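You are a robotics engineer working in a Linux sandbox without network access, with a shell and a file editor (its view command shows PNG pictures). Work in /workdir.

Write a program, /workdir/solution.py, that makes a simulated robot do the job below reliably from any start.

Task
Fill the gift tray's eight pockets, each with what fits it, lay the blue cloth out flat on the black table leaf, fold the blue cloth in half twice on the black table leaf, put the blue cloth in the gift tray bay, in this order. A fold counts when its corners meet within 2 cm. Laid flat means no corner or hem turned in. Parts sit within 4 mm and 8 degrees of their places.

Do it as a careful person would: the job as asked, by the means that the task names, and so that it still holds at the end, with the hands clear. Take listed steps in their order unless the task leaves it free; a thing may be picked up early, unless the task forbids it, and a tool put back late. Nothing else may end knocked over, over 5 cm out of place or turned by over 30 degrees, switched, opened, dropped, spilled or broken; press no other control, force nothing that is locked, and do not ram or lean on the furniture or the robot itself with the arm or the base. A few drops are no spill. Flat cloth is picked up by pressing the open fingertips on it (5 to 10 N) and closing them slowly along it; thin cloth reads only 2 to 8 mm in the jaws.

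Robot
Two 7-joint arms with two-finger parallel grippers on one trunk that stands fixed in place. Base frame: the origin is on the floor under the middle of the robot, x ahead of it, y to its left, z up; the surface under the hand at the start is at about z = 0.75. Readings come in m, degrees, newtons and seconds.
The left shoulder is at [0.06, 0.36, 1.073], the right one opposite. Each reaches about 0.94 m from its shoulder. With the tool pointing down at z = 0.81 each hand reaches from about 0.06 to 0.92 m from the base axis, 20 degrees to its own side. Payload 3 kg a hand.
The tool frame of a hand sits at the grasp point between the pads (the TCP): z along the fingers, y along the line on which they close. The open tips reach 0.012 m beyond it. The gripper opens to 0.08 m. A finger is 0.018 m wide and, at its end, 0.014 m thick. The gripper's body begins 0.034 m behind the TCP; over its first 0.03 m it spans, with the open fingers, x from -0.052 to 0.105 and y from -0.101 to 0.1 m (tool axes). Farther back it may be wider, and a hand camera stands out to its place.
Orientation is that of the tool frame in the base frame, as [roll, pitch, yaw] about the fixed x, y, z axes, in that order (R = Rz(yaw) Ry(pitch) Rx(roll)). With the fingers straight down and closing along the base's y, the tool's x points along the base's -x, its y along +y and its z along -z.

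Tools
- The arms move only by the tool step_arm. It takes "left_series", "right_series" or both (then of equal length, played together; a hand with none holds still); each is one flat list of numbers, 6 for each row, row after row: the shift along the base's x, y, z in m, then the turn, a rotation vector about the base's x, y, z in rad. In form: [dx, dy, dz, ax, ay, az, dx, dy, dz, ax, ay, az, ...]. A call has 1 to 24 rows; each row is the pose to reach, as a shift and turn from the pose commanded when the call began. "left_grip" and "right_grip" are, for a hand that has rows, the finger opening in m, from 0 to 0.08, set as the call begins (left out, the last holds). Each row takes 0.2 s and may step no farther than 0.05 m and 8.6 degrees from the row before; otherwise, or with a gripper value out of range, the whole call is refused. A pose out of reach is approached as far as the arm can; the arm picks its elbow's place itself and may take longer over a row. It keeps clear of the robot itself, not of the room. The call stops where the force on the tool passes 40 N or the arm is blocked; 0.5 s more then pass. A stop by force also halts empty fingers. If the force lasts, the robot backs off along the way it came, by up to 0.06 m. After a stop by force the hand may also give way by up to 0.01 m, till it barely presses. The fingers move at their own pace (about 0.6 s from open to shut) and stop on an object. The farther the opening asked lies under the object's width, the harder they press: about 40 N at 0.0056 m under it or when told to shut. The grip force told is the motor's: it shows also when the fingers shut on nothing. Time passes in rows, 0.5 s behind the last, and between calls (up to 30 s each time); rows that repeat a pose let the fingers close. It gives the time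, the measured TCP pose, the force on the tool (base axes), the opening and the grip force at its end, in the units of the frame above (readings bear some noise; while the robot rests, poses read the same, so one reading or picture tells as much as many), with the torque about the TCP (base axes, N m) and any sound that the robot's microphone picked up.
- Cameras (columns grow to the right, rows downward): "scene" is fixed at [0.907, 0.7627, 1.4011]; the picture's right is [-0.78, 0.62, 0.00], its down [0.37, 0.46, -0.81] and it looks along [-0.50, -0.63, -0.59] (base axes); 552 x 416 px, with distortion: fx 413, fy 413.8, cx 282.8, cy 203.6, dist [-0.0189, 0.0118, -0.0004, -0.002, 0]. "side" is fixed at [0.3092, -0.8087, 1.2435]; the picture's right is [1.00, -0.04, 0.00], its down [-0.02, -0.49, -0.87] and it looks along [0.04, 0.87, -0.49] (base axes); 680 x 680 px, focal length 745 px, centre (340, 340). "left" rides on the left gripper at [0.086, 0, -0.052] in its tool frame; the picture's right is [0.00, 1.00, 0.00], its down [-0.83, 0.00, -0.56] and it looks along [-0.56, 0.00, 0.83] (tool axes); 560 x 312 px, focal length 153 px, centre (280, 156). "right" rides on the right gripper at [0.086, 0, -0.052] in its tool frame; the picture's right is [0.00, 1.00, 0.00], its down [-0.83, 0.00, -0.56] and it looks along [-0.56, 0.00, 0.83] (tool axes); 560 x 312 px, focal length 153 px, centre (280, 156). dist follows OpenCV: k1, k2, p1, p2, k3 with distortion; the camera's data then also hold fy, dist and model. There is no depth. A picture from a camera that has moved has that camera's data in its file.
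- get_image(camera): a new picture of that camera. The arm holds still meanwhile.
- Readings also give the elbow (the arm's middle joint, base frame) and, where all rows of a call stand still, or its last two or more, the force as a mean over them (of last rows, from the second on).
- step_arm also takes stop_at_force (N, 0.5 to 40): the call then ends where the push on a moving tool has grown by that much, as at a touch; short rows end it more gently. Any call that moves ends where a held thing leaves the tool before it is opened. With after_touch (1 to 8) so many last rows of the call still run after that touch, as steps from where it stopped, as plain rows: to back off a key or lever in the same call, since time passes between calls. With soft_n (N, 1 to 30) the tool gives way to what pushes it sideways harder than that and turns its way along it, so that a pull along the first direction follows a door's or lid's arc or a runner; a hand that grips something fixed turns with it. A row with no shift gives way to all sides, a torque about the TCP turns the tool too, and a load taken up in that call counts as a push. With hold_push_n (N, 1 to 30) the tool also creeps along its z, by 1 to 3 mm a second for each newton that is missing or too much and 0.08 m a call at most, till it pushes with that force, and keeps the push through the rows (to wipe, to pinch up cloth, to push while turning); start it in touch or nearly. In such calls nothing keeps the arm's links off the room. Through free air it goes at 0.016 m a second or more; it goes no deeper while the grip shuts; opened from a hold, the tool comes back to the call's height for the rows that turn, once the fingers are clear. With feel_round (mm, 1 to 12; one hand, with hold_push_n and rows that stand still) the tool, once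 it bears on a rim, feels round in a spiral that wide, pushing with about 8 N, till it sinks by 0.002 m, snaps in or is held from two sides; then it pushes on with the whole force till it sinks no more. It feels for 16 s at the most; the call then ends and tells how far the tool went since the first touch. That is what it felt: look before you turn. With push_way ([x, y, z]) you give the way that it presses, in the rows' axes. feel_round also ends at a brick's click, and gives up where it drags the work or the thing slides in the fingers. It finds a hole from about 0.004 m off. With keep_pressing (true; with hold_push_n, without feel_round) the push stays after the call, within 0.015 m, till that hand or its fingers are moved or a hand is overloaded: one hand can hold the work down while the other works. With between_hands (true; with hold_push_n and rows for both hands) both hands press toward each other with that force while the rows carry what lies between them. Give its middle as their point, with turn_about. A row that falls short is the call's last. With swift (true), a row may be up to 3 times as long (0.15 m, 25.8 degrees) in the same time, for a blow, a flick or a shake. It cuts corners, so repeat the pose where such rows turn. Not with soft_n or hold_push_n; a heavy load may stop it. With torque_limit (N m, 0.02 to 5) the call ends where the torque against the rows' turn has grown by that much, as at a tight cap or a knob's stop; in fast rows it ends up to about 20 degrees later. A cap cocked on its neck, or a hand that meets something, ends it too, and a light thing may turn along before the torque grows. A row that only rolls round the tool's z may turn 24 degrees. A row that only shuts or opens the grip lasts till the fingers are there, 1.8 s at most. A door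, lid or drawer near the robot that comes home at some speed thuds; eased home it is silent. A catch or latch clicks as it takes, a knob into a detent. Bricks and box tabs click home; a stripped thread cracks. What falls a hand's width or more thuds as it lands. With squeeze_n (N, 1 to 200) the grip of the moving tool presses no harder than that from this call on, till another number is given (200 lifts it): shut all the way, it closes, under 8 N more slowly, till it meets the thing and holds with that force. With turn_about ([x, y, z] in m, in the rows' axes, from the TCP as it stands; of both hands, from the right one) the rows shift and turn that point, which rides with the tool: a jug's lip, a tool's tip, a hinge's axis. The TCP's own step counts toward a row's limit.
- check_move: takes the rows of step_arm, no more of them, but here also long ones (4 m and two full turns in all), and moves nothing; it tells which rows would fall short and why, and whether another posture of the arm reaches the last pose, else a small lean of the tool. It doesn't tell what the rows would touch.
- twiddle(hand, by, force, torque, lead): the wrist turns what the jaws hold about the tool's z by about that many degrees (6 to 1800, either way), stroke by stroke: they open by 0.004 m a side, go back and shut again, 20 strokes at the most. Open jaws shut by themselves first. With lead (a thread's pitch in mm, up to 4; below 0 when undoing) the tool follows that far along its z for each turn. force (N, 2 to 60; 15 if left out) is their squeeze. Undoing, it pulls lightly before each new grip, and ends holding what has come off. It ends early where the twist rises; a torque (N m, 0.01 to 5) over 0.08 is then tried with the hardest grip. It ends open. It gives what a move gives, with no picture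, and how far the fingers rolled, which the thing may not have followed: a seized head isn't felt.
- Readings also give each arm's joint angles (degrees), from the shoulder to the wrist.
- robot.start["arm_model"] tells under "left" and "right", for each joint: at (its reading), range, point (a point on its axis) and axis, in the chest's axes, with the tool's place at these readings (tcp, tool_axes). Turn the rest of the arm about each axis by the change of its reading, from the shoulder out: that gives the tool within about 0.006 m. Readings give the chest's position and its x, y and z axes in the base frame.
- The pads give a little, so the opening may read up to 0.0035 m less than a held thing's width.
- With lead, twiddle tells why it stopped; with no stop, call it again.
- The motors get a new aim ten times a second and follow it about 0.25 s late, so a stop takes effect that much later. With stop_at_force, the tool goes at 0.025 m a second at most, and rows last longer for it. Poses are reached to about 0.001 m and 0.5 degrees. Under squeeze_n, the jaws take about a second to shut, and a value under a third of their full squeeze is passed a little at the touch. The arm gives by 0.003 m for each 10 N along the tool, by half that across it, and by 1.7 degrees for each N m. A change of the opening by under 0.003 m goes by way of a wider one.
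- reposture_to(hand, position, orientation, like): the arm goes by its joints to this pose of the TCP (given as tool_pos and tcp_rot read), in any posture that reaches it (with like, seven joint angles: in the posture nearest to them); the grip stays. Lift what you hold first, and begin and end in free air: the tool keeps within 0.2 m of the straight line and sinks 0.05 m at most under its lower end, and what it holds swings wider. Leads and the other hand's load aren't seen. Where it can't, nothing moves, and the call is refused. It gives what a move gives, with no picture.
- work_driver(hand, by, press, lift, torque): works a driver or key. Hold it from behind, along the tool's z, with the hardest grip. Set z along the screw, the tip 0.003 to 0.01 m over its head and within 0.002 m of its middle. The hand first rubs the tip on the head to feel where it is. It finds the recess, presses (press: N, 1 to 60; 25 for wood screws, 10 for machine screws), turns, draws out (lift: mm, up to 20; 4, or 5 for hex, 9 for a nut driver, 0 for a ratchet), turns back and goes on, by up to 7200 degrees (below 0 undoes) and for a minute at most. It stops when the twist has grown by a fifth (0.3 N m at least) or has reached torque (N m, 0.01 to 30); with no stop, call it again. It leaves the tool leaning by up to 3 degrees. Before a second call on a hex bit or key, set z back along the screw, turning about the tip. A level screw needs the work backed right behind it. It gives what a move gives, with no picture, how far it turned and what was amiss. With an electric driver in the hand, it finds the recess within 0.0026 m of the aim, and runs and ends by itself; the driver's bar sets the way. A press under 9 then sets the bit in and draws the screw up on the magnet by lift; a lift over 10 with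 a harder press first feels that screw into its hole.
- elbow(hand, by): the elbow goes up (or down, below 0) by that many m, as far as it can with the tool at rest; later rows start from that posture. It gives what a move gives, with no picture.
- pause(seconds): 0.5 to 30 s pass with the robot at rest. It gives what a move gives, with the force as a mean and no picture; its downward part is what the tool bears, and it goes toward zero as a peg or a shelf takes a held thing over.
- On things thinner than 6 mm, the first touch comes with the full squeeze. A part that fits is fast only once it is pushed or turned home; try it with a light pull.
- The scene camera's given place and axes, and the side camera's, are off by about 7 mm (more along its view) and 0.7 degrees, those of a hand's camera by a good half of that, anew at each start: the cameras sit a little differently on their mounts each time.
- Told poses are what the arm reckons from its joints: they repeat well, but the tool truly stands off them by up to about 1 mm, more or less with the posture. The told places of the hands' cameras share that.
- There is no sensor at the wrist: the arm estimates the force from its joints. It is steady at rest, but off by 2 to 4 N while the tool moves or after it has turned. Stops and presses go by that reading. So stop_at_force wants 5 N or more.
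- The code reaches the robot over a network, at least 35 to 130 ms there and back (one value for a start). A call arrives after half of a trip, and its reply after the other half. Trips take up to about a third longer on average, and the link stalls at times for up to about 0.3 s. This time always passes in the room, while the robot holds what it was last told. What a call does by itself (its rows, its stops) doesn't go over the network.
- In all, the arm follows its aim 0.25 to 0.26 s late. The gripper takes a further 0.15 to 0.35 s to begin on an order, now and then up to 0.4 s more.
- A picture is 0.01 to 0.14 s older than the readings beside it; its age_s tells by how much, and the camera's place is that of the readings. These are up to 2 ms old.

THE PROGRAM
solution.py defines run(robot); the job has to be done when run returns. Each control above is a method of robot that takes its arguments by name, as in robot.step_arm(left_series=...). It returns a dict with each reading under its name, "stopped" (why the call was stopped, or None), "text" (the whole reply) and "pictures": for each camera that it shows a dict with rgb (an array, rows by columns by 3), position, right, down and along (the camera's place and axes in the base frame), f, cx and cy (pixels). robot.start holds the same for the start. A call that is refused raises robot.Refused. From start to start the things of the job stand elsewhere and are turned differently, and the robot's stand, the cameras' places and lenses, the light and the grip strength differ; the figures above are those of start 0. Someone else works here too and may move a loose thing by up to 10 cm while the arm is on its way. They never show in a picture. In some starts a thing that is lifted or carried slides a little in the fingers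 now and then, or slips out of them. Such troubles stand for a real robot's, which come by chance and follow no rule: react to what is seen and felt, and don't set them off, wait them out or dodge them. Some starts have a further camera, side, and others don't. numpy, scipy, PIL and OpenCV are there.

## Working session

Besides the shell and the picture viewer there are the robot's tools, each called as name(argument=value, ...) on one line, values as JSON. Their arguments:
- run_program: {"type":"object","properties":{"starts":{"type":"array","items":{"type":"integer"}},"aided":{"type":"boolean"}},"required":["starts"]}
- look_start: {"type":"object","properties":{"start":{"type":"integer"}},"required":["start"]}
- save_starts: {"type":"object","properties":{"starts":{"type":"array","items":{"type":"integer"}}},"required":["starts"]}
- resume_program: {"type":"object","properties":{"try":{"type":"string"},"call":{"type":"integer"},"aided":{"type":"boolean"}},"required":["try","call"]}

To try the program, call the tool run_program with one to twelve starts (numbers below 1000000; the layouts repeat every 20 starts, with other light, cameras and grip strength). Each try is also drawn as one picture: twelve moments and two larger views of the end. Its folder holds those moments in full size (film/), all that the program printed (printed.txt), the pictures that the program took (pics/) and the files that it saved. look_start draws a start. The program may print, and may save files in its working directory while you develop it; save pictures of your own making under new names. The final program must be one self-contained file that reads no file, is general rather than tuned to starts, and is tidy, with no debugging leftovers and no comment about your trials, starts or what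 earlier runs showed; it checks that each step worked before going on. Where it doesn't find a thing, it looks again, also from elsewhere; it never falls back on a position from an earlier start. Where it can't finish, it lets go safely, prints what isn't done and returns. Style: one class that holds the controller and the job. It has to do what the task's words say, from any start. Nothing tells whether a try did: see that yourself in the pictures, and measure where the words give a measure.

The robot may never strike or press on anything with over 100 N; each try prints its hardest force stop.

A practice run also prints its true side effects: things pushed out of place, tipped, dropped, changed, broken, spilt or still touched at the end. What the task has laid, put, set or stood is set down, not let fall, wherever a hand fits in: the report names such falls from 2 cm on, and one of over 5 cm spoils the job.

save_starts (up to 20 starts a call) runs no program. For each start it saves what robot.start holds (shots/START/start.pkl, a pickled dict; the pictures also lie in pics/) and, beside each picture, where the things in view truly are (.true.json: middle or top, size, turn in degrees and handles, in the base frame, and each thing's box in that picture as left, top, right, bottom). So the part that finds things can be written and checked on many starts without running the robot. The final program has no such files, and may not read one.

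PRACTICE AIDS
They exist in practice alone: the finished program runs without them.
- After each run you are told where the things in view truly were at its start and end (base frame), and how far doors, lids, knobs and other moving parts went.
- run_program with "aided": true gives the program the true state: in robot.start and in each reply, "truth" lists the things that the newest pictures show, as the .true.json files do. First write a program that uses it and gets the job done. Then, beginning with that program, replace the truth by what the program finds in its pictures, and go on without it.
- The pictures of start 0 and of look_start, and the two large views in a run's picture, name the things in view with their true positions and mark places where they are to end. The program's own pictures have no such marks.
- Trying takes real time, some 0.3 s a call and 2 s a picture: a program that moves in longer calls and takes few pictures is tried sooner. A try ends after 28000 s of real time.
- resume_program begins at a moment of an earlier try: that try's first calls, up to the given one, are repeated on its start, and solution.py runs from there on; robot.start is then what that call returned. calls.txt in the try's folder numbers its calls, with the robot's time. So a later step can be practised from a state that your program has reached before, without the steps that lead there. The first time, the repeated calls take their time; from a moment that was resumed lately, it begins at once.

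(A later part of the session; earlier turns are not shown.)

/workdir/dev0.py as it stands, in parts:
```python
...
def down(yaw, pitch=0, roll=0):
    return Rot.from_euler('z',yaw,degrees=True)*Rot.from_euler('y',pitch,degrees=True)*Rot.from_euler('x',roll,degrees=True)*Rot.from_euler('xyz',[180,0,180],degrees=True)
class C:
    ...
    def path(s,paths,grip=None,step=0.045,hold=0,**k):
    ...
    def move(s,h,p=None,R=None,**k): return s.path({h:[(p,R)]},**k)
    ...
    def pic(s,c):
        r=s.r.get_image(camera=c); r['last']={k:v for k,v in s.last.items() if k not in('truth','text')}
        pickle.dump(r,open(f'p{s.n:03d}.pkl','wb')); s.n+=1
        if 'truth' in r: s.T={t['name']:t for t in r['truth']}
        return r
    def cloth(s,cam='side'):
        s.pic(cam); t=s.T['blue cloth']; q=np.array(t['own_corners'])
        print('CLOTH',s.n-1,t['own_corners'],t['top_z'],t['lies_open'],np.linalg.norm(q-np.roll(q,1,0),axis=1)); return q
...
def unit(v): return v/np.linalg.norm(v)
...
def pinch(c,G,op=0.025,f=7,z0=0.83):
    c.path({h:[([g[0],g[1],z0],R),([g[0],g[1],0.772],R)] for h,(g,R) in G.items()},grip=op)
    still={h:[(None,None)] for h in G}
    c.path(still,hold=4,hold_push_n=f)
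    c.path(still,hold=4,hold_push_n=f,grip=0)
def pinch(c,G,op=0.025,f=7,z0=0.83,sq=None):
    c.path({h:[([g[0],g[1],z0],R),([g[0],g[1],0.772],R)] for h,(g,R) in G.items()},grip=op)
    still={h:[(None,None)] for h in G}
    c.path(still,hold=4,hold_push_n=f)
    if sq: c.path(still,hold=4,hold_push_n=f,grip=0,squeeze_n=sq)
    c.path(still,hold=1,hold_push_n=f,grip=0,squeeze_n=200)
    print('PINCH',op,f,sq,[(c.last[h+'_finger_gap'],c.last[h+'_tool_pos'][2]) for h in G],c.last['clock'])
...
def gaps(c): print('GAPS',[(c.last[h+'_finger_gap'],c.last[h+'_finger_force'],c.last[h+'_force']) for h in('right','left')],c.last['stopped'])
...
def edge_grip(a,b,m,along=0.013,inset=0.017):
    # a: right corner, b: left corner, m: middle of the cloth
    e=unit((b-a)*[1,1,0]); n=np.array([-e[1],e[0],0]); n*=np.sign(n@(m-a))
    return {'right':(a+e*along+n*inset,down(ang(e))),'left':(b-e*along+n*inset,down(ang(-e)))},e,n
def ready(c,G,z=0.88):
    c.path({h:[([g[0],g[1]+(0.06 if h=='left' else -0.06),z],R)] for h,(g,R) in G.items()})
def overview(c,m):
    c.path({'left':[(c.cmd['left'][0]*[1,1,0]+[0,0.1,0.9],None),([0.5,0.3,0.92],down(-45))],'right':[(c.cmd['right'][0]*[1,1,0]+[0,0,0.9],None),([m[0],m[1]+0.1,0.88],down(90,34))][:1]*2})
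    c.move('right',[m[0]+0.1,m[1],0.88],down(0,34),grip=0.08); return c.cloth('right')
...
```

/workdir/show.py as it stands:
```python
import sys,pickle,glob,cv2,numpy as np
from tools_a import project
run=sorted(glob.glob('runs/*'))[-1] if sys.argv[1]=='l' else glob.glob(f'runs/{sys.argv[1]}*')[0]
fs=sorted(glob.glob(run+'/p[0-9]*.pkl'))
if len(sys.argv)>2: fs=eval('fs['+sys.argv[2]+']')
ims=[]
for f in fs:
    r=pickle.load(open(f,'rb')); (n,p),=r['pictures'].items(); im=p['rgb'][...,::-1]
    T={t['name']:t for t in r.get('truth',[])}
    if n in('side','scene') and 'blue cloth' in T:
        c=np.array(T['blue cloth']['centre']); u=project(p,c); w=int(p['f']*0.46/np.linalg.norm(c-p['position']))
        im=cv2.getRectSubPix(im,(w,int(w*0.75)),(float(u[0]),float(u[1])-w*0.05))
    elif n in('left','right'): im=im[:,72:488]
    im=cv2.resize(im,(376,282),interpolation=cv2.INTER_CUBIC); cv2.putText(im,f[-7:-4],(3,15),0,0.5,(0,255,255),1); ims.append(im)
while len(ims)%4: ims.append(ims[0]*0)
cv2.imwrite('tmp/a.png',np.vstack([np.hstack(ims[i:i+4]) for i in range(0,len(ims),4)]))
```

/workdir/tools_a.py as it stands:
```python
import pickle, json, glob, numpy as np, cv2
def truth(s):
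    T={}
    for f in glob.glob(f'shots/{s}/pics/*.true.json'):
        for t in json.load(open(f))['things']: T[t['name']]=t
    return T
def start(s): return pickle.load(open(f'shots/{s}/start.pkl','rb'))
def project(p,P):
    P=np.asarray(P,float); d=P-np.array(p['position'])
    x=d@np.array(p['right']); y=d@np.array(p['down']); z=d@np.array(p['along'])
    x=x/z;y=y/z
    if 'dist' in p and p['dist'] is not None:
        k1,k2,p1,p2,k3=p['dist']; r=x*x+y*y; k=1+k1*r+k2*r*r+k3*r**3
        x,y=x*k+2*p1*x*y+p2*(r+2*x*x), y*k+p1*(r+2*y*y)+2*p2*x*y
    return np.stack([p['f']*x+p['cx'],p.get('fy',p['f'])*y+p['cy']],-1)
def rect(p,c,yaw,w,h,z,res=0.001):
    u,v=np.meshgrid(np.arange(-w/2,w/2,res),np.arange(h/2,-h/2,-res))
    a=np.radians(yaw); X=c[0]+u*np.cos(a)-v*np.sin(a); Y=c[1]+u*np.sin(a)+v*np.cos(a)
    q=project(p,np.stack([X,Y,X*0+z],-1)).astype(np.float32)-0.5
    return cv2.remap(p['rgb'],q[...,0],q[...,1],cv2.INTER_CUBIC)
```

View /workdir/tmp/a.png

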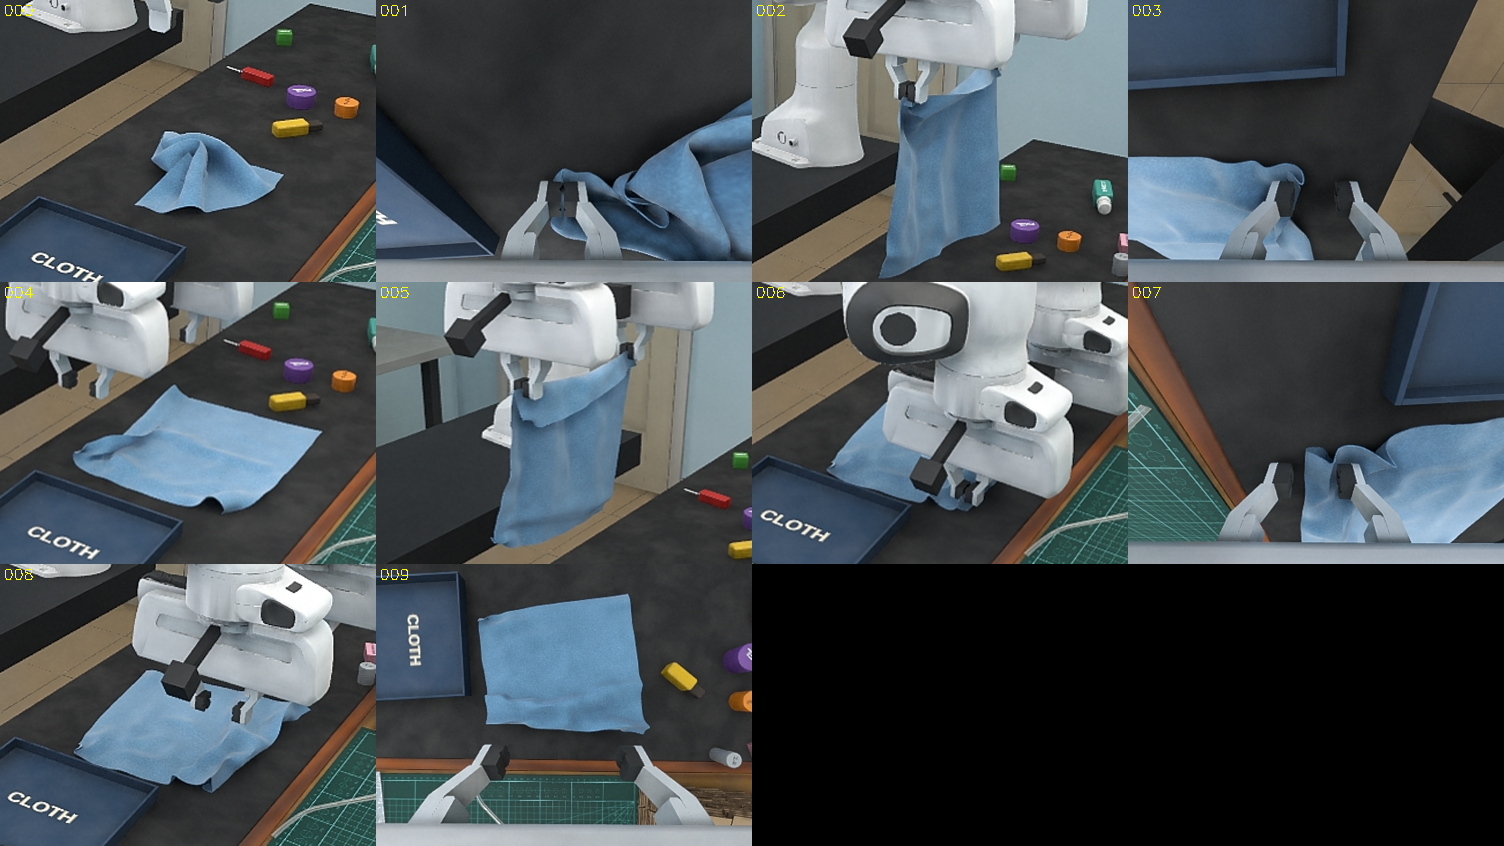

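```bash
cd /workdir; cat > solution.py <<'E'
import sys; sys.path.insert(0,'/workdir')
from dev0 import *
def run(robot):
    c=C(robot); c.v=False
    q=c.cloth()
    for k,yaws in ((2,(0,90,170,-70)),(1,(0,90,170))):
      for yaw in yaws:
        f=np.array([np.cos(np.radians(yaw)),np.sin(np.radians(yaw)),0])
        p=q[k]+f*0.045
        c.path({'right':[(c.cmd['right'][0]*[1,1,0]+Z*0.83,None),([p[0],p[1],0.83],Rot.from_euler('z',(yaw-getattr(c,'yaw',0))/2,degrees=True)*down(getattr(c,'yaw',0))),([p[0],p[1],0.83],down(yaw)),([p[0],p[1],0.79],down(yaw,-12))]}); c.yaw=yaw
        c.pic('right')
E
cat > zoom2.py <<'E'
import sys,pickle,glob,cv2,numpy as np
from tools_a import project
run=sorted(glob.glob('runs/*'))[-1]
fs=sorted(glob.glob(run+'/p[0-9]*.pkl'))
ims=[]
for f in fs:
    r=pickle.load(open(f,'rb')); (n,p),=r['pictures'].items(); im=p['rgb'][...,::-1]
    T={t['name']:t for t in r.get('truth',[])}; q=np.array(T['blue cloth']['own_corners'])
    c=q[np.argmin(np.linalg.norm(q-p['position'],axis=1))]; u=project(p,c); w=int(p['f']*0.09/np.linalg.norm(c-p['position']))
    im=cv2.resize(cv2.getRectSubPix(im,(w,w),(float(u[0]),float(u[1]))),(380,380),interpolation=cv2.INTER_CUBIC); ims.append(im)
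while len(ims)%4: ims.append(ims[0]*0)
cv2.imwrite('tmp/a.png',np.vstack([np.hstack(ims[i:i+4]) for i in range(0,len(ims),4)]))
E
```

```text
(no output)
```

resume_program(try="013_start12", call=33, aided=true)

```text
start 12: the program ran to its end; ended at 91 s after 16 calls; force stops 0; side effects: none; picture: runs/014_start12/film.png
truly, at the start (base frame, m): gift tray middle [0.501, -0.36, 0.758], turned 4.0 degrees; cleaner bottle middle [0.574, 0.398, 0.763], turned -68.0 degrees; mini driver middle [0.422, 0.249, 0.758], turned 171.0 degrees; lens brush middle [0.559, 0.121, 0.759], turned 51.0 degrees; gel pot middle [0.525, 0.209, 0.761], turned -134.0 degrees; pad pot middle [0.589, 0.215, 0.76], turned 103.0 degrees; screw vial middle [0.674, 0.18, 0.763], turned -15.0 degrees; hook box middle [0.663, 0.254, 0.759], turned 111.0 degrees; wax cube middle [0.402, 0.418, 0.761], turned 31.0 degrees; blue cloth middle [0.502, -0.055, 0.764], its own corners [[0.474, 0.041, 0.751], [0.483, -0.073, 0.752], [0.484, -0.156, 0.751], [0.592, 0.008, 0.751]], 34% lying open; black table leaf top [0.518, 0.0, 0.75], turned -90.0 degrees; gift tray bay top [0.497, -0.301, 0.753], turned 4.0 degrees; left temple arm middle [0.75, -0.159, 0.779], turned to -0.0 degrees (shut 85.0, open 0.0); corner tab middle [0.754, 0.212, 0.805], turned to 0.0 degrees (shut 0.0, open 90.0); lid ear middle [0.762, 0.256, 0.804], turned to 0.0 degrees (shut 0.0, open 90.0); box near end wall middle [0.746, 0.166, 0.806], turned to 3.0 degrees (shut 0.0, open 90.0)
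truly, at the end (base frame, m): gift tray middle [0.501, -0.36, 0.758], turned 4.0 degrees; cleaner bottle middle [0.574, 0.398, 0.763], turned -68.0 degrees; mini driver middle [0.422, 0.249, 0.758], turned 171.0 degrees; lens brush middle [0.559, 0.121, 0.759], turned 51.0 degrees; gel pot middle [0.525, 0.209, 0.761], turned -134.0 degrees; pad pot middle [0.589, 0.215, 0.76], turned 103.0 degrees; screw vial middle [0.674, 0.18, 0.763], turned -15.0 degrees; hook box middle [0.663, 0.254, 0.759], turned 111.0 degrees; wax cube middle [0.402, 0.418, 0.761], turned 31.0 degrees; blue cloth middle [0.548, -0.067, 0.754], its own corners [[0.643, 0.064, 0.751], [0.62, -0.163, 0.758], [0.472, -0.195, 0.764], [0.418, 0.036, 0.751]], 81% lying open; black table leaf top [0.518, 0.0, 0.75], turned -90.0 degrees; gift tray bay top [0.497, -0.301, 0.753], turned 4.0 degrees; left temple arm middle [0.75, -0.159, 0.779], turned to -0.0 degrees (shut 85.0, open 0.0); clear glasses middle [0.846, -0.154, 0.775], turned 136.0 degrees; cutting mat middle [0.859, -0.165, 0.751], turned -90.0 degrees; right temple arm middle [0.848, -0.248, 0.78], turned to 0.0 degrees (shut 88.0, open 0.0)
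truly, parts that move: left temple arm turns from 85 (shut) to 0 (open) degrees: -0 at the start, -0 to -0 on the way, -0 at the end; corner tab turns from 0 (shut) to 90 (open) degrees: 0 at the start, 0 to 0 on the way, 0 at the end; lid ear turns from 0 (shut) to 90 (open) degrees: 0 at the start, 0 to 0 on the way, 0 at the end; box near end wall turns from 0 (shut) to 90 (open) degrees: 3 at the start, 3 to 3 on the way, 3 at the end; corner tab turns from 0 (shut) to 90 (open) degrees: 5 at the start, 0 to 5 on the way, 5 at the end; corner tab turns from 0 (shut) to 90 (open) degrees: 0 at the start, 0 to 0 on the way, 0 at the end; right temple arm turns from 88 (shut) to 0 (open) degrees: 0 at the start, 0 to 0 on the way, 0 at the end; lid ear turns from 0 (shut) to 90 (open) degrees: 0 at the start, 0 to 0 on the way, 0 at the end
CLOTH 0 [[0.643, 0.064, 0.751], [0.62, -0.163, 0.758], [0.472, -0.195, 0.764], [0.418, 0.036, 0.751]] 0.774 0.81 [0.2267 0.2283 0.1515 0.2376]
```

```bash
cd /workdir; python3 zoom2.py l
```

```text
(no output)
```

View /workdir/tmp/a.png

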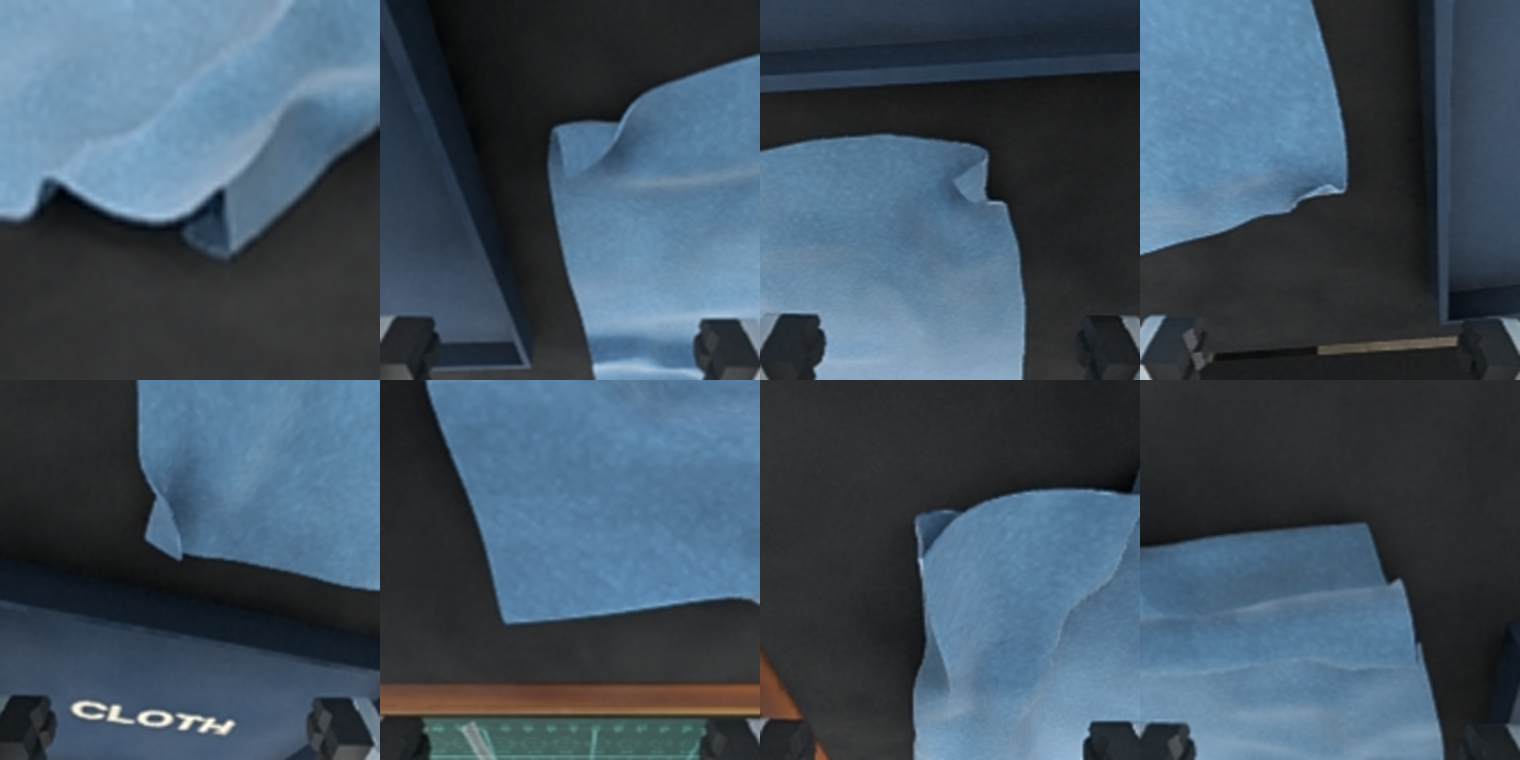

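```bash
cd /workdir; cp runs/013_start12/solution.py .; python3 - <<'E'
s=open('solution.py').read()
s=s.replace("gr=q[2]+[0.016,0.02,0]","gr=q[2]+[0.012,0.028,0]").replace("down(-5))})","down(12))})").replace("w=0.098","w=0.103")
s=s.replace("both([(0.66,1.01)],step=0.02)","both([(0.68,1.0)],step=0.02)").replace("[(0.62,0.96),(0.43,0.78),(0.41,0.767)]","[(0.64,0.97),(0.44,0.78),(0.395,0.767)]").replace("both([(0.41,","both([(0.395,")
s=s.replace("(0.39,1.02)]","(0.36,1.0)]").replace("[(0.43,0.96),(0.60,0.785),(0.62,0.767)]","[(0.40,0.96),(0.58,0.785),(0.62,0.767)]")
open('solution.py','w').write(s)
E
```

```text
(no output)
```

run_program(starts=[12], aided=true)

```text
start 12: the program ran to its end; ended at 59 s after 33 calls; force stops 0; side effects: none; picture: runs/015_start12/film.png
truly, at the start (base frame, m): gift tray middle [0.501, -0.36, 0.758], turned 4.0 degrees; cleaner bottle middle [0.574, 0.398, 0.763], turned -68.0 degrees; mini driver middle [0.422, 0.249, 0.758], turned 171.0 degrees; lens brush middle [0.559, 0.121, 0.759], turned 51.0 degrees; gel pot middle [0.525, 0.209, 0.761], turned -134.0 degrees; pad pot middle [0.589, 0.215, 0.76], turned 103.0 degrees; screw vial middle [0.674, 0.18, 0.763], turned -15.0 degrees; hook box middle [0.663, 0.254, 0.759], turned 111.0 degrees; wax cube middle [0.402, 0.418, 0.761], turned 31.0 degrees; blue cloth middle [0.502, -0.055, 0.764], its own corners [[0.474, 0.041, 0.751], [0.483, -0.073, 0.752], [0.484, -0.156, 0.751], [0.592, 0.008, 0.751]], 34% lying open; black table leaf top [0.518, 0.0, 0.75], turned -90.0 degrees; gift tray bay top [0.497, -0.301, 0.753], turned 4.0 degrees; left temple arm middle [0.75, -0.159, 0.779], turned to -0.0 degrees (shut 85.0, open 0.0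); corner tab middle [0.754, 0.212, 0.805], turned to 0.0 degrees (shut 0.0, open 90.0); lid ear middle [0.762, 0.256, 0.804], turned to 0.0 degrees (shut 0.0, open 90.0); box near end wall middle [0.746, 0.166, 0.806], turned to 3.0 degrees (shut 0.0, open 90.0)
truly, at the end (base frame, m): gift tray middle [0.501, -0.36, 0.758], turned 4.0 degrees; cleaner bottle middle [0.574, 0.398, 0.763], turned -68.0 degrees; mini driver middle [0.422, 0.249, 0.758], turned 171.0 degrees; lens brush middle [0.559, 0.121, 0.759], turned 51.0 degrees; gel pot middle [0.525, 0.209, 0.761], turned -134.0 degrees; pad pot middle [0.589, 0.215, 0.76], turned 103.0 degrees; screw vial middle [0.674, 0.18, 0.763], turned -15.0 degrees; hook box middle [0.663, 0.254, 0.759], turned 111.0 degrees; wax cube middle [0.402, 0.418, 0.761], turned 31.0 degrees; blue cloth middle [0.546, -0.073, 0.753], its own corners [[0.634, 0.066, 0.751], [0.643, -0.148, 0.751], [0.455, -0.217, 0.757], [0.413, 0.024, 0.751]], 83% lying open; black table leaf top [0.518, 0.0, 0.75], turned -90.0 degrees; gift tray bay top [0.497, -0.301, 0.753], turned 4.0 degrees; left temple arm middle [0.75, -0.159, 0.779], turned to -0.0 degrees (shut 85.0, open 0.0); corner tab middle [0.741, 0.116, 0.804], turned to 0.0 degrees (shut 0.0, open 90.0); corner tab middle [0.741, 0.119, 0.807], turned to 5.0 degrees (shut 0.0, open 90.0); clear glasses middle [0.846, -0.154, 0.775], turned 136.0 degrees
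truly, parts that move: left temple arm turns from 85 (shut) to 0 (open) degrees: -0 at the start, -0 to -0 on the way, -0 at the end; corner tab turns from 0 (shut) to 90 (open) degrees: 0 at the start, 0 to 0 on the way, 0 at the end; lid ear turns from 0 (shut) to 90 (open) degrees: 0 at the start, 0 to 0 on the way, 0 at the end; box near end wall turns from 0 (shut) to 90 (open) degrees: 3 at the start, 3 to 3 on the way, 3 at the end; corner tab turns from 0 (shut) to 90 (open) degrees: 5 at the start, 0 to 5 on the way, 5 at the end; corner tab turns from 0 (shut) to 90 (open) degrees: 0 at the start, 0 to 0 on the way, 0 at the end; right temple arm turns from 88 (shut) to 0 (open) degrees: 0 at the start, 0 to 0 on the way, 0 at the end
CLOTH 0 [[0.474, 0.041, 0.751], [0.483, -0.073, 0.752], [0.484, -0.156, 0.751], [0.592, 0.008, 0.751]] 0.802 0.34 [0.1225 0.1144 0.083  0.1964]
PINCH 0.03 7 0 5 [(0.0017, 24.2, 0.7636)] 3.2
GAPS [(0.0015, 24.1, [-0.1, 1.1, 0.4]), (0.0799, 0.0, [0.3, 2.8, 2.3])] None
PINCH 0.03 7 0 5 [(0.0024, 3.9, 0.7637)] 2.9
CLOTH 2 [[0.487, 0.106, 0.805], [0.518, -0.115, 0.826], [0.519, -0.125, 1.019], [0.504, 0.113, 1.002]] 1.027 0.14 [0.1979 0.2241 0.1933 0.2391]
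GAPS [(0.0015, 24.0, [-0.7, 3.8, -0.7]), (0.0024, 3.3, [-0.4, 2.0, -0.4])] None
CLOTH 4 [[0.603, 0.059, 0.751], [0.554, -0.173, 0.751], [0.416, -0.178, 0.754], [0.412, 0.063, 0.752]] 0.773 0.78 [0.191  0.2371 0.1381 0.241 ]
PINCH 0.032 7 0 5 [(0.0022, 6.7, 0.7637), (0.0024, 5.9, 0.7637)] 3.5
CLOTH 5 [[0.363, 0.069, 0.973], [0.37, -0.157, 0.952], [0.34, -0.215, 0.821], [0.331, 0.024, 0.782]] 0.995 0.14 [0.1988 0.2271 0.1464 0.2423]
GAPS [(0.0021, 7.3, [-0.1, 3.7, 0.4]), (0.0022, 5.3, [1.2, 0.1, 0.5])] None
CLOTH 6 [[0.631, 0.068, 0.75], [0.636, -0.153, 0.751], [0.455, -0.218, 0.757], [0.413, 0.024, 0.751]] 0.769 0.82 [0.2224 0.2211 0.1924 0.2457]
GAPS [(0.0021, 6.7, [-0.7, 2.5, 1.5]), (0.0022, 5.6, [-0.4, 1.2, 1.0])] None
CLOTH 8 [[0.634, 0.066, 0.751], [0.643, -0.148, 0.751], [0.455, -0.217, 0.757], [0.413, 0.024, 0.751]] 0.77 0.83 [0.225  0.2142 0.2004 0.2447]
CLOTH 9 [[0.634, 0.066, 0.751], [0.643, -0.148, 0.751], [0.455, -0.217, 0.757], [0.413, 0.024, 0.751]] 0.77 0.83 [0.225  0.2142 0.2004 0.2447]
```

```bash
cd /workdir; python3 show.py l; tail -1 $(ls -d runs/* | tail -1)/calls.txt
```

```text
33 58.5 s get_image
```

View /workdir/tmp/a.png

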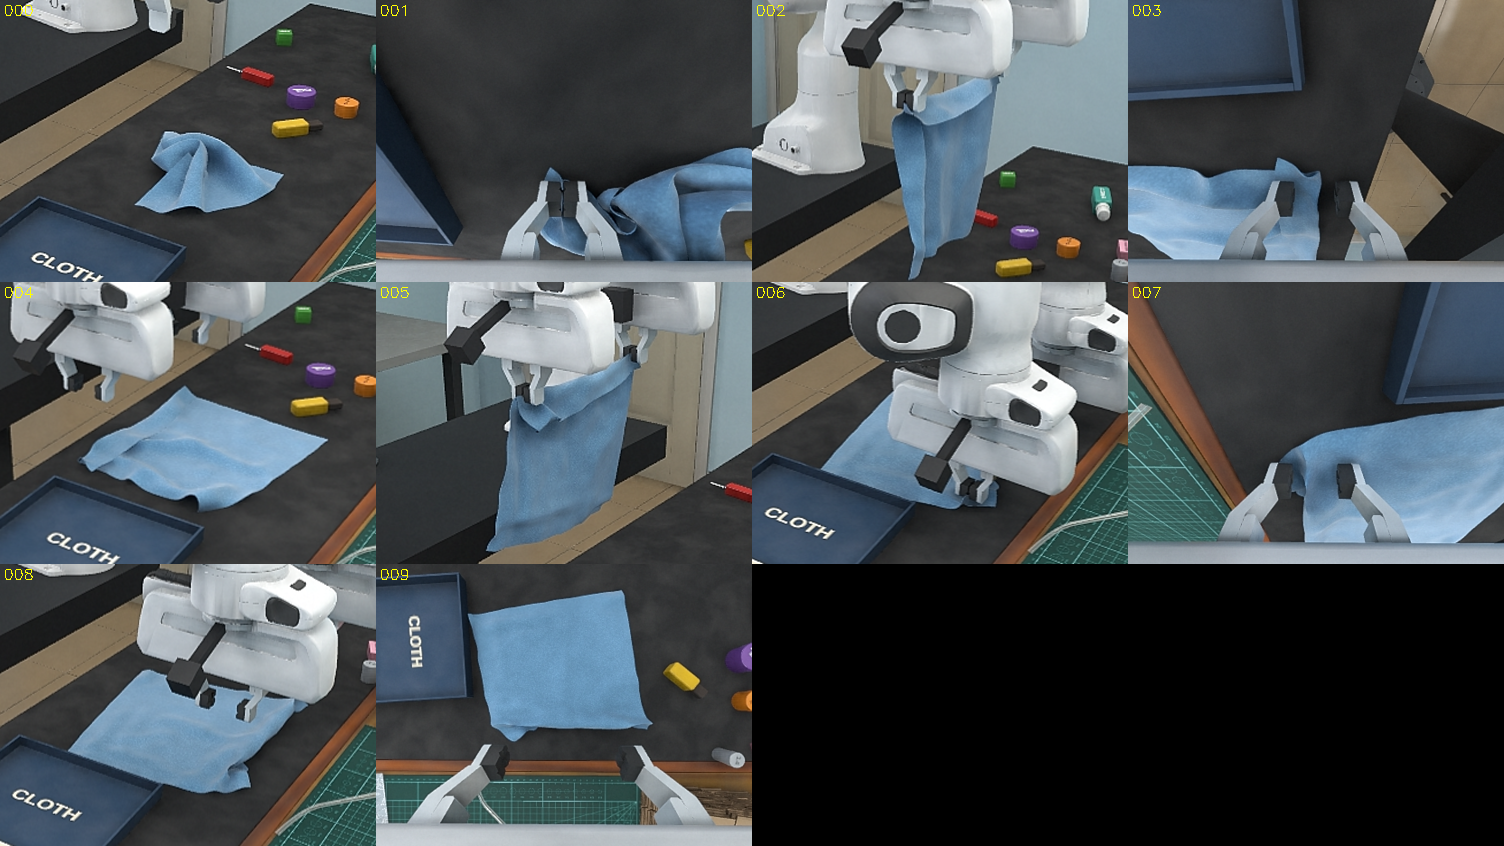

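```bash
cd /workdir; cat > solution.py <<'E'
import sys; sys.path.insert(0,'/workdir')
from dev0 import *
def run(robot):
    c=C(robot); c.v=False
    q=c.cloth(); m=q.mean(0)
    G,e,n=edge_grip(q[2],q[3],m,0.013,0.023); ready(c,G)
    pinch(c,G,op=0.032,z0=0.8); c.pic('right')
    w=np.linalg.norm(G['left'][0]-G['right'][0])/2-0.001; y0=-0.045
    def both(L,**k): c.path({h:[([x,y0+s*w,z],down(-90*s)) for x,z in L] for h,s in(('right',-1),('left',1))},**k); gaps(c)
    both([(0.47,0.85),(0.58,1.02),(0.67,1.0)],step=0.03); c.cloth()
    both([(0.63,0.96),(0.45,0.785),(0.405,0.767)],step=0.02); c.cloth()
    both([(0.405,0.767)],grip=0.05,hold=1);c.pic('right')
    both([(0.405,0.85)]); q=c.cloth()
    overview(c,q.mean(0))
E
```

```text
(no output)
```

resume_program(try="015_start12", call=33, aided=true)

```text
start 12: the program ran to its end; ended at 89 s after 17 calls; force stops 0; side effects: none; picture: runs/016_start12/film.png
truly, at the start (base frame, m): gift tray middle [0.501, -0.36, 0.758], turned 4.0 degrees; cleaner bottle middle [0.574, 0.398, 0.763], turned -68.0 degrees; mini driver middle [0.422, 0.249, 0.758], turned 171.0 degrees; lens brush middle [0.559, 0.121, 0.759], turned 51.0 degrees; gel pot middle [0.525, 0.209, 0.761], turned -134.0 degrees; pad pot middle [0.589, 0.215, 0.76], turned 103.0 degrees; screw vial middle [0.674, 0.18, 0.763], turned -15.0 degrees; hook box middle [0.663, 0.254, 0.759], turned 111.0 degrees; wax cube middle [0.402, 0.418, 0.761], turned 31.0 degrees; blue cloth middle [0.502, -0.055, 0.764], its own corners [[0.474, 0.041, 0.751], [0.483, -0.073, 0.752], [0.484, -0.156, 0.751], [0.592, 0.008, 0.751]], 34% lying open; black table leaf top [0.518, 0.0, 0.75], turned -90.0 degrees; gift tray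 bay top [0.497, -0.301, 0.753], turned 4.0 degrees; left temple arm middle [0.75, -0.159, 0.779], turned to -0.0 degrees (shut 85.0, open 0.0); corner tab middle [0.754, 0.212, 0.805], turned to 0.0 degrees (shut 0.0, open 90.0); lid ear middle [0.762, 0.256, 0.804], turned to 0.0 degrees (shut 0.0, open 90.0); box near end wall middle [0.746, 0.166, 0.806], turned to 3.0 degrees (shut 0.0, open 90.0)
truly, at the end (base frame, m): gift tray middle [0.501, -0.36, 0.758], turned 4.0 degrees; cleaner bottle middle [0.574, 0.398, 0.763], turned -68.0 degrees; mini driver middle [0.422, 0.249, 0.758], turned 171.0 degrees; lens brush middle [0.559, 0.121, 0.759], turned 51.0 degrees; gel pot middle [0.525, 0.209, 0.761], turned -134.0 degrees; pad pot middle [0.589, 0.215, 0.76], turned 103.0 degrees; screw vial middle [0.674, 0.18, 0.763], turned -15.0 degrees; hook box middle [0.663, 0.254, 0.759], turned 111.0 degrees; wax cube middle [0.402, 0.418, 0.761], turned 31.0 degrees; blue cloth middle [0.495, -0.042, 0.753], its own corners [[0.614, 0.084, 0.752], [0.6, -0.156, 0.751], [0.394, -0.166, 0.752], [0.397, 0.067, 0.751]], 88% lying open; black table leaf top [0.518, 0.0, 0.75], turned -90.0 degrees; gift tray bay top [0.497, -0.301, 0.753], turned 4.0 degrees; left temple arm middle [0.75, -0.159, 0.779], turned to -0.0 degrees (shut 85.0, open 0.0); corner tab middle [0.741, 0.116, 0.804], turned to 0.0 degrees (shut 0.0, open 90.0); corner tab middle [0.741, 0.119, 0.807], turned to 5.0 degrees (shut 0.0, open 90.0); box near end wall middle [0.746, 0.166, 0.806], turned to 3.0 degrees (shut 0.0, open 90.0)
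truly, parts that move: left temple arm turns from 85 (shut) to 0 (open) degrees: -0 at the start, -0 to -0 on the way, -0 at the end; corner tab turns from 0 (shut) to 90 (open) degrees: 0 at the start, 0 to 0 on the way, 0 at the end; lid ear turns from 0 (shut) to 90 (open) degrees: 0 at the start, 0 to 0 on the way, 0 at the end; box near end wall turns from 0 (shut) to 90 (open) degrees: 3 at the start, 0 to 3 on the way, 3 at the end; corner tab turns from 0 (shut) to 90 (open) degrees: 5 at the start, 0 to 5 on the way, 5 at the end; corner tab turns from 0 (shut) to 90 (open) degrees: 0 at the start, 0 to 0 on the way, 0 at the end; right temple arm turns from 88 (shut) to 0 (open) degrees: 0 at the start, 0 to 0 on the way, 0 at the end; lid ear turns from 0 (shut) to 90 (open) degrees: 0 at the start, 0 to 0 on the way, 0 at the end
CLOTH 0 [[0.634, 0.066, 0.751], [0.643, -0.148, 0.751], [0.455, -0.217, 0.757], [0.413, 0.024, 0.751]] 0.77 0.83 [0.225  0.2142 0.2004 0.2447]
PINCH 0.032 7 0 5 [(0.0018, 41.7, 0.7635), (0.0022, 5.2, 0.7637)] 3.3
GAPS [(0.0022, 6.4, [-1.4, 2.9, -0.7]), (0.0022, 4.9, [-1.2, 2.1, -1.4])] None
CLOTH 2 [[0.684, 0.082, 0.776], [0.67, -0.152, 0.79], [0.669, -0.167, 0.983], [0.665, 0.076, 0.973]] 0.996 0.11 [0.198  0.2348 0.1936 0.2432]
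GAPS [(0.0022, 6.2, [-0.2, 1.9, -0.3]), (0.0022, 4.6, [-0.5, 2.2, -0.2])] None
CLOTH 3 [[0.614, 0.084, 0.752], [0.6, -0.156, 0.751], [0.405, -0.167, 0.754], [0.407, 0.068, 0.75]] 0.771 0.87 [0.2076 0.2404 0.1953 0.235 ]
GAPS [(0.05, 0.2, [-0.5, 2.3, -0.4]), (0.0496, 0.1, [0.5, 3.0, -0.9])] None
GAPS [(0.05, 0.0, [-0.8, 2.2, 1.4]), (0.0496, 0.0, [-0.6, 0.6, 1.5])] None
CLOTH 5 [[0.614, 0.084, 0.752], [0.6, -0.156, 0.751], [0.394, -0.166, 0.752], [0.397, 0.067, 0.751]] 0.773 0.88 [0.2177 0.2404 0.2062 0.233 ]
CLOTH 6 [[0.614, 0.084, 0.752], [0.6, -0.156, 0.751], [0.394, -0.166, 0.752], [0.397, 0.067, 0.751]] 0.773 0.88 [0.2177 0.2404 0.2062 0.233 ]
```

```bash
cd /workdir; python3 show.py l; tail -1 $(ls -d runs/* | tail -1)/calls.txt
```

```text
50 88.4 s get_image
```

View /workdir/tmp/a.png

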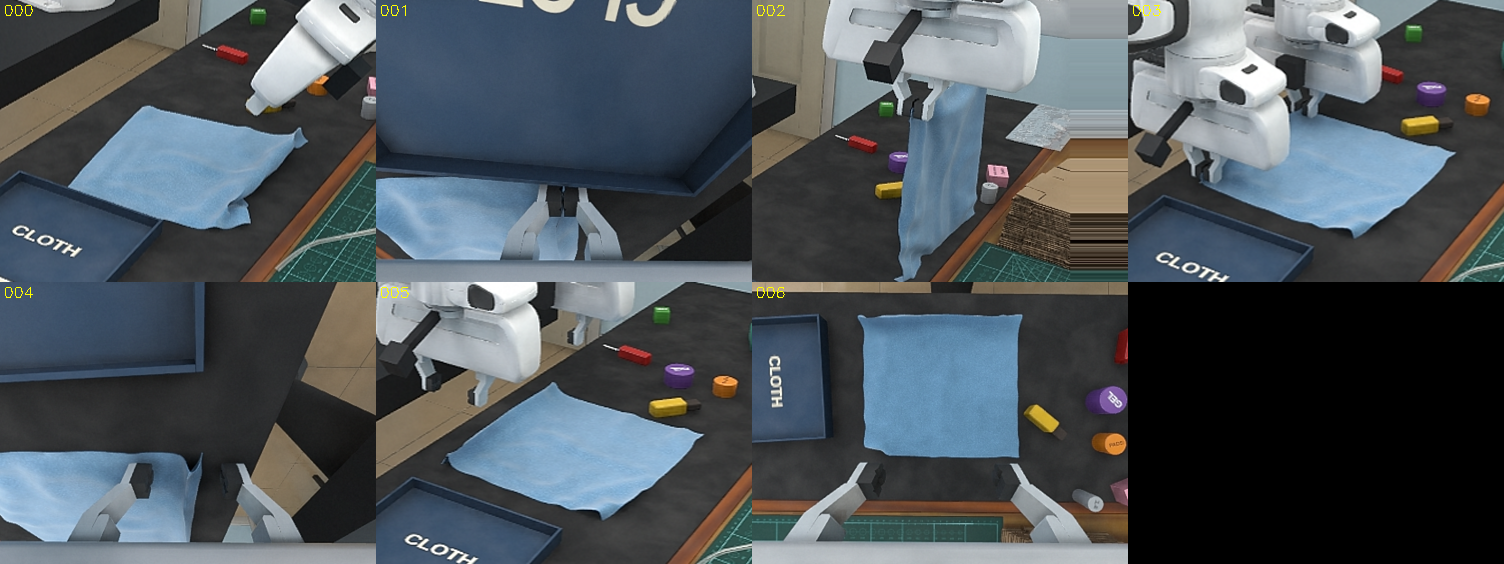

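```bash
cd /workdir; cat > solution.py <<'E'
import sys; sys.path.insert(0,'/workdir')
from dev0 import *
def run(robot):
    c=C(robot); c.v=False
    q=c.cloth(); m=q.mean(0)
    c.move('right',[0.55,-0.2,0.88],down(45),grip=0.0)
    for a,b,ha,hb,ya,yb in ((2,1,'right','left',20,-45),(3,0,'left','right',-20,45)):
        e=unit((q[b]-q[a])*[1,1,0]); n=np.array([-e[1],e[0],0]); n*=np.sign(n@(m-q[a]))
        G={ha:(q[a]+e*0.003+n*0.014,down(ya)),hb:(q[b]-e*0.008+n*0.014,down(yb))}
        ready(c,G)
        c.path({h:[([g[0],g[1],0.8],R),([g[0],g[1],0.769],R)] for h,(g,R) in G.items()},grip=0.004)
        c.path({h:[(None,None)] for h in G},hold=3,hold_push_n=5)
        d=(0.244-np.linalg.norm(q[b]-q[a]))/2
        c.path({ha:[(c.cmd[ha][0]-e*d,None)],hb:[(c.cmd[hb][0]+e*d,None)]},step=0.003,hold_push_n=5); gaps(c); c.cloth()
        c.path({h:[(c.cmd[h][0]+Z*0.1,None),(c.cmd[h][0]+Z*0.12+[0,0.13 if h=='left' else -0.13,0],None)] for h in G}); q=c.cloth()
        c.path({'left':[([0.5,0.2,0.88],down(-45))],'right':[([0.5,-0.15,0.88],down(45))]})
    q=overview(c,m); m=q.mean(0)
    a=(q[1]+q[2])/2; b=(q[0]+q[3])/2
    G,e,n=edge_grip(a,b,q[0],0.013,0.0); ready(c,G)
    pinch(c,G,op=0.036,z0=0.8); c.pic('right')
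    w=np.linalg.norm(G['left'][0]-G['right'][0])/2; y0=-0.045
    def both(L,**k): c.path({h:[([x,y0+s*w,z],down(-90*s)) for x,z in L] for h,s in(('right',-1),('left',1))},**k); gaps(c)
    both([(m[0],0.9),(0.57,0.89)],step=0.02); c.cloth()
    both([(0.55,0.865),(0.47,0.785),(0.44,0.768)],step=0.012); c.cloth()
    both([(0.44,0.768)],grip=0.04,hold=1);c.pic('right')
    both([(0.44,0.85)]); q=c.cloth()
    overview(c,q.mean(0)-[0.06,0,0])
E
```

```text
(no output)
```

resume_program(try="016_start12", call=50, aided=true)

```text
start 12: the program ran to its end; ended at 143 s after 37 calls; force stops 0; side effects: none; picture: runs/017_start12/film.png
truly, at the start (base frame, m): gift tray middle [0.501, -0.36, 0.758], turned 4.0 degrees; cleaner bottle middle [0.574, 0.398, 0.763], turned -68.0 degrees; mini driver middle [0.422, 0.249, 0.758], turned 171.0 degrees; lens brush middle [0.559, 0.121, 0.759], turned 51.0 degrees; gel pot middle [0.525, 0.209, 0.761], turned -134.0 degrees; pad pot middle [0.589, 0.215, 0.76], turned 103.0 degrees; screw vial middle [0.674, 0.18, 0.763], turned -15.0 degrees; hook box middle [0.663, 0.254, 0.759], turned 111.0 degrees; wax cube middle [0.402, 0.418, 0.761], turned 31.0 degrees; blue cloth middle [0.502, -0.055, 0.764], its own corners [[0.474, 0.041, 0.751], [0.483, -0.073, 0.752], [0.484, -0.156, 0.751], [0.592, 0.008, 0.751]], 34% lying open; black table leaf top [0.518, 0.0, 0.75], turned -90.0 degrees; gift tray bay top [0.497, -0.301, 0.753], turned 4.0 degrees; left temple arm middle [0.75, -0.159, 0.779], turned to -0.0 degrees (shut 85.0, open 0.0); corner tab middle [0.754, 0.212, 0.805], turned to 0.0 degrees (shut 0.0, open 90.0); lid ear middle [0.762, 0.256, 0.804], turned to 0.0 degrees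 (shut 0.0, open 90.0); box near end wall middle [0.746, 0.166, 0.806], turned to 3.0 degrees (shut 0.0, open 90.0)
truly, at the end (base frame, m): gift tray middle [0.501, -0.36, 0.758], turned 4.0 degrees; cleaner bottle middle [0.574, 0.398, 0.763], turned -68.0 degrees; mini driver middle [0.422, 0.249, 0.758], turned 171.0 degrees; lens brush middle [0.559, 0.121, 0.759], turned 51.0 degrees; gel pot middle [0.525, 0.209, 0.761], turned -134.0 degrees; pad pot middle [0.589, 0.215, 0.76], turned 103.0 degrees; screw vial middle [0.674, 0.18, 0.763], turned -15.0 degrees; hook box middle [0.663, 0.254, 0.759], turned 111.0 degrees; wax cube middle [0.402, 0.418, 0.761], turned 31.0 degrees; blue cloth middle [0.486, -0.045, 0.752], its own corners [[0.538, 0.085, 0.751], [0.533, -0.159, 0.751], [0.53, -0.181, 0.756], [0.555, 0.057, 0.759]], 52% lying open; black table leaf top [0.518, 0.0, 0.75], turned -90.0 degrees; gift tray bay top [0.497, -0.301, 0.753], turned 4.0 degrees; left temple arm middle [0.75, -0.159, 0.779], turned to -0.0 degrees (shut 85.0, open 0.0); corner tab middle [0.741, 0.116, 0.804], turned to 0.0 degrees (shut 0.0, open 90.0); corner tab middle [0.741, 0.119, 0.807], turned to 5.0 degrees (shut 0.0, open 90.0); box near end wall middle [0.746, 0.166, 0.806], turned to 3.0 degrees (shut 0.0, open 90.0)
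truly, parts that move: left temple arm turns from 85 (shut) to 0 (open) degrees: -0 at the start, -0 to -0 on the way, -0 at the end; corner tab turns from 0 (shut) to 90 (open) degrees: 0 at the start, 0 to 0 on the way, 0 at the end; lid ear turns from 0 (shut) to 90 (open) degrees: 0 at the start, 0 to 0 on the way, 0 at the end; box near end wall turns from 0 (shut) to 90 (open) degrees: 3 at the start, 0 to 3 on the way, 3 at the end; corner tab turns from 0 (shut) to 90 (open) degrees: 0 at the start, 0 to 0 on the way, 0 at the end; corner tab turns from 0 (shut) to 90 (open) degrees: 5 at the start, 0 to 5 on the way, 5 at the end; box near end wall turns from 0 (shut) to 90 (open) degrees: 3 at the start, 3 to 3 on the way, 3 at the end; box near end wall turns from 0 (shut) to 90 (open) degrees: 0 at the start, 0 to 0 on the way, 0 at the end
CLOTH 0 [[0.614, 0.084, 0.752], [0.6, -0.156, 0.751], [0.394, -0.166, 0.752], [0.397, 0.067, 0.751]] 0.773 0.88 [0.2177 0.2404 0.2062 0.233 ]
GAPS [(0.0041, 0.0, [3.6, 0.7, 3.9]), (0.0034, 0.0, [-4.7, 1.6, 4.3])] None
CLOTH 1 [[0.614, 0.084, 0.751], [0.617, -0.161, 0.751], [0.366, -0.159, 0.75], [0.39, 0.061, 0.75]] 0.762 0.95 [0.2252 0.245  0.251  0.2213]
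CLOTH 2 [[0.614, 0.084, 0.751], [0.611, -0.159, 0.751], [0.378, -0.171, 0.751], [0.39, 0.061, 0.75]] 0.761 0.94 [0.2252 0.243  0.2333 0.2323]
GAPS [(0.0041, 0.0, [-0.2, 2.7, -0.1]), (0.0035, 0.0, [0.9, 0.4, 1.3])] None
CLOTH 3 [[0.614, 0.084, 0.751], [0.611, -0.159, 0.751], [0.378, -0.171, 0.751], [0.39, 0.061, 0.75]] 0.761 0.94 [0.2252 0.243  0.2333 0.2323]
CLOTH 4 [[0.614, 0.084, 0.751], [0.611, -0.159, 0.751], [0.378, -0.171, 0.751], [0.39, 0.061, 0.75]] 0.761 0.94 [0.2252 0.243  0.2333 0.2323]
CLOTH 5 [[0.614, 0.084, 0.751], [0.611, -0.159, 0.751], [0.378, -0.171, 0.751], [0.39, 0.061, 0.75]] 0.761 0.94 [0.2252 0.243  0.2333 0.2323]
PINCH 0.036 7 0 5 [(0.0024, 5.2, 0.7636), (0.0022, 5.3, 0.7635)] 4.3
GAPS [(0.0024, 5.2, [-1.4, 2.2, 0.1]), (0.0022, 5.6, [0.8, 1.4, -0.3])] None
CLOTH 7 [[0.564, 0.085, 0.776], [0.566, -0.157, 0.787], [0.568, -0.181, 0.782], [0.575, 0.059, 0.757]] 0.898 0.12 [0.034  0.2423 0.0246 0.2414]
GAPS [(0.0024, 5.3, [-0.7, 1.4, -0.2]), (0.0022, 5.5, [1.4, 1.5, 1.3])] None
CLOTH 8 [[0.539, 0.086, 0.752], [0.533, -0.159, 0.751], [0.529, -0.181, 0.756], [0.555, 0.057, 0.759]] 0.779 0.49 [0.0339 0.2451 0.0229 0.2394]
GAPS [(0.0405, 0.0, [-1.0, 1.4, -0.3]), (0.0403, 0.1, [0.6, 1.1, -0.3])] None
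GAPS [(0.0405, 0.1, [-1.3, 1.3, -1.2]), (0.0403, 0.0, [-0.5, 0.6, 0.2])] None
CLOTH 10 [[0.538, 0.085, 0.751], [0.533, -0.159, 0.751], [0.53, -0.181, 0.756], [0.555, 0.057, 0.759]] 0.764 0.52 [0.0337 0.2441 0.0228 0.2393]
CLOTH 11 [[0.538, 0.085, 0.751], [0.533, -0.159, 0.751], [0.53, -0.181, 0.756], [0.555, 0.057, 0.759]] 0.764 0.52 [0.0337 0.2441 0.0228 0.2393]
```

```bash
cd /workdir; python3 show.py l 1:; tail -22 $(ls -d runs/* | tail -1)/calls.txt | tr '\n' ';'
```

```text
66 111.4 s step_arm;67 111.5 s get_image;68 113.1 s step_arm;69 114.5 s step_arm;70 116.5 s step_arm;71 116.7 s get_image;72 119.9 s step_arm;73 121.8 s step_arm;74 123.3 s step_arm;75 127.6 s step_arm;76 127.7 s get_image;77 130.6 s step_arm;78 130.7 s get_image;79 134.6 s step_arm;80 134.7 s get_image;81 136.3 s step_arm;82 136.5 s get_image;83 137.5 s step_arm;84 137.7 s get_image;85 140.2 s step_arm;86 143.3 s step_arm;87 143.4 s get_image;
```

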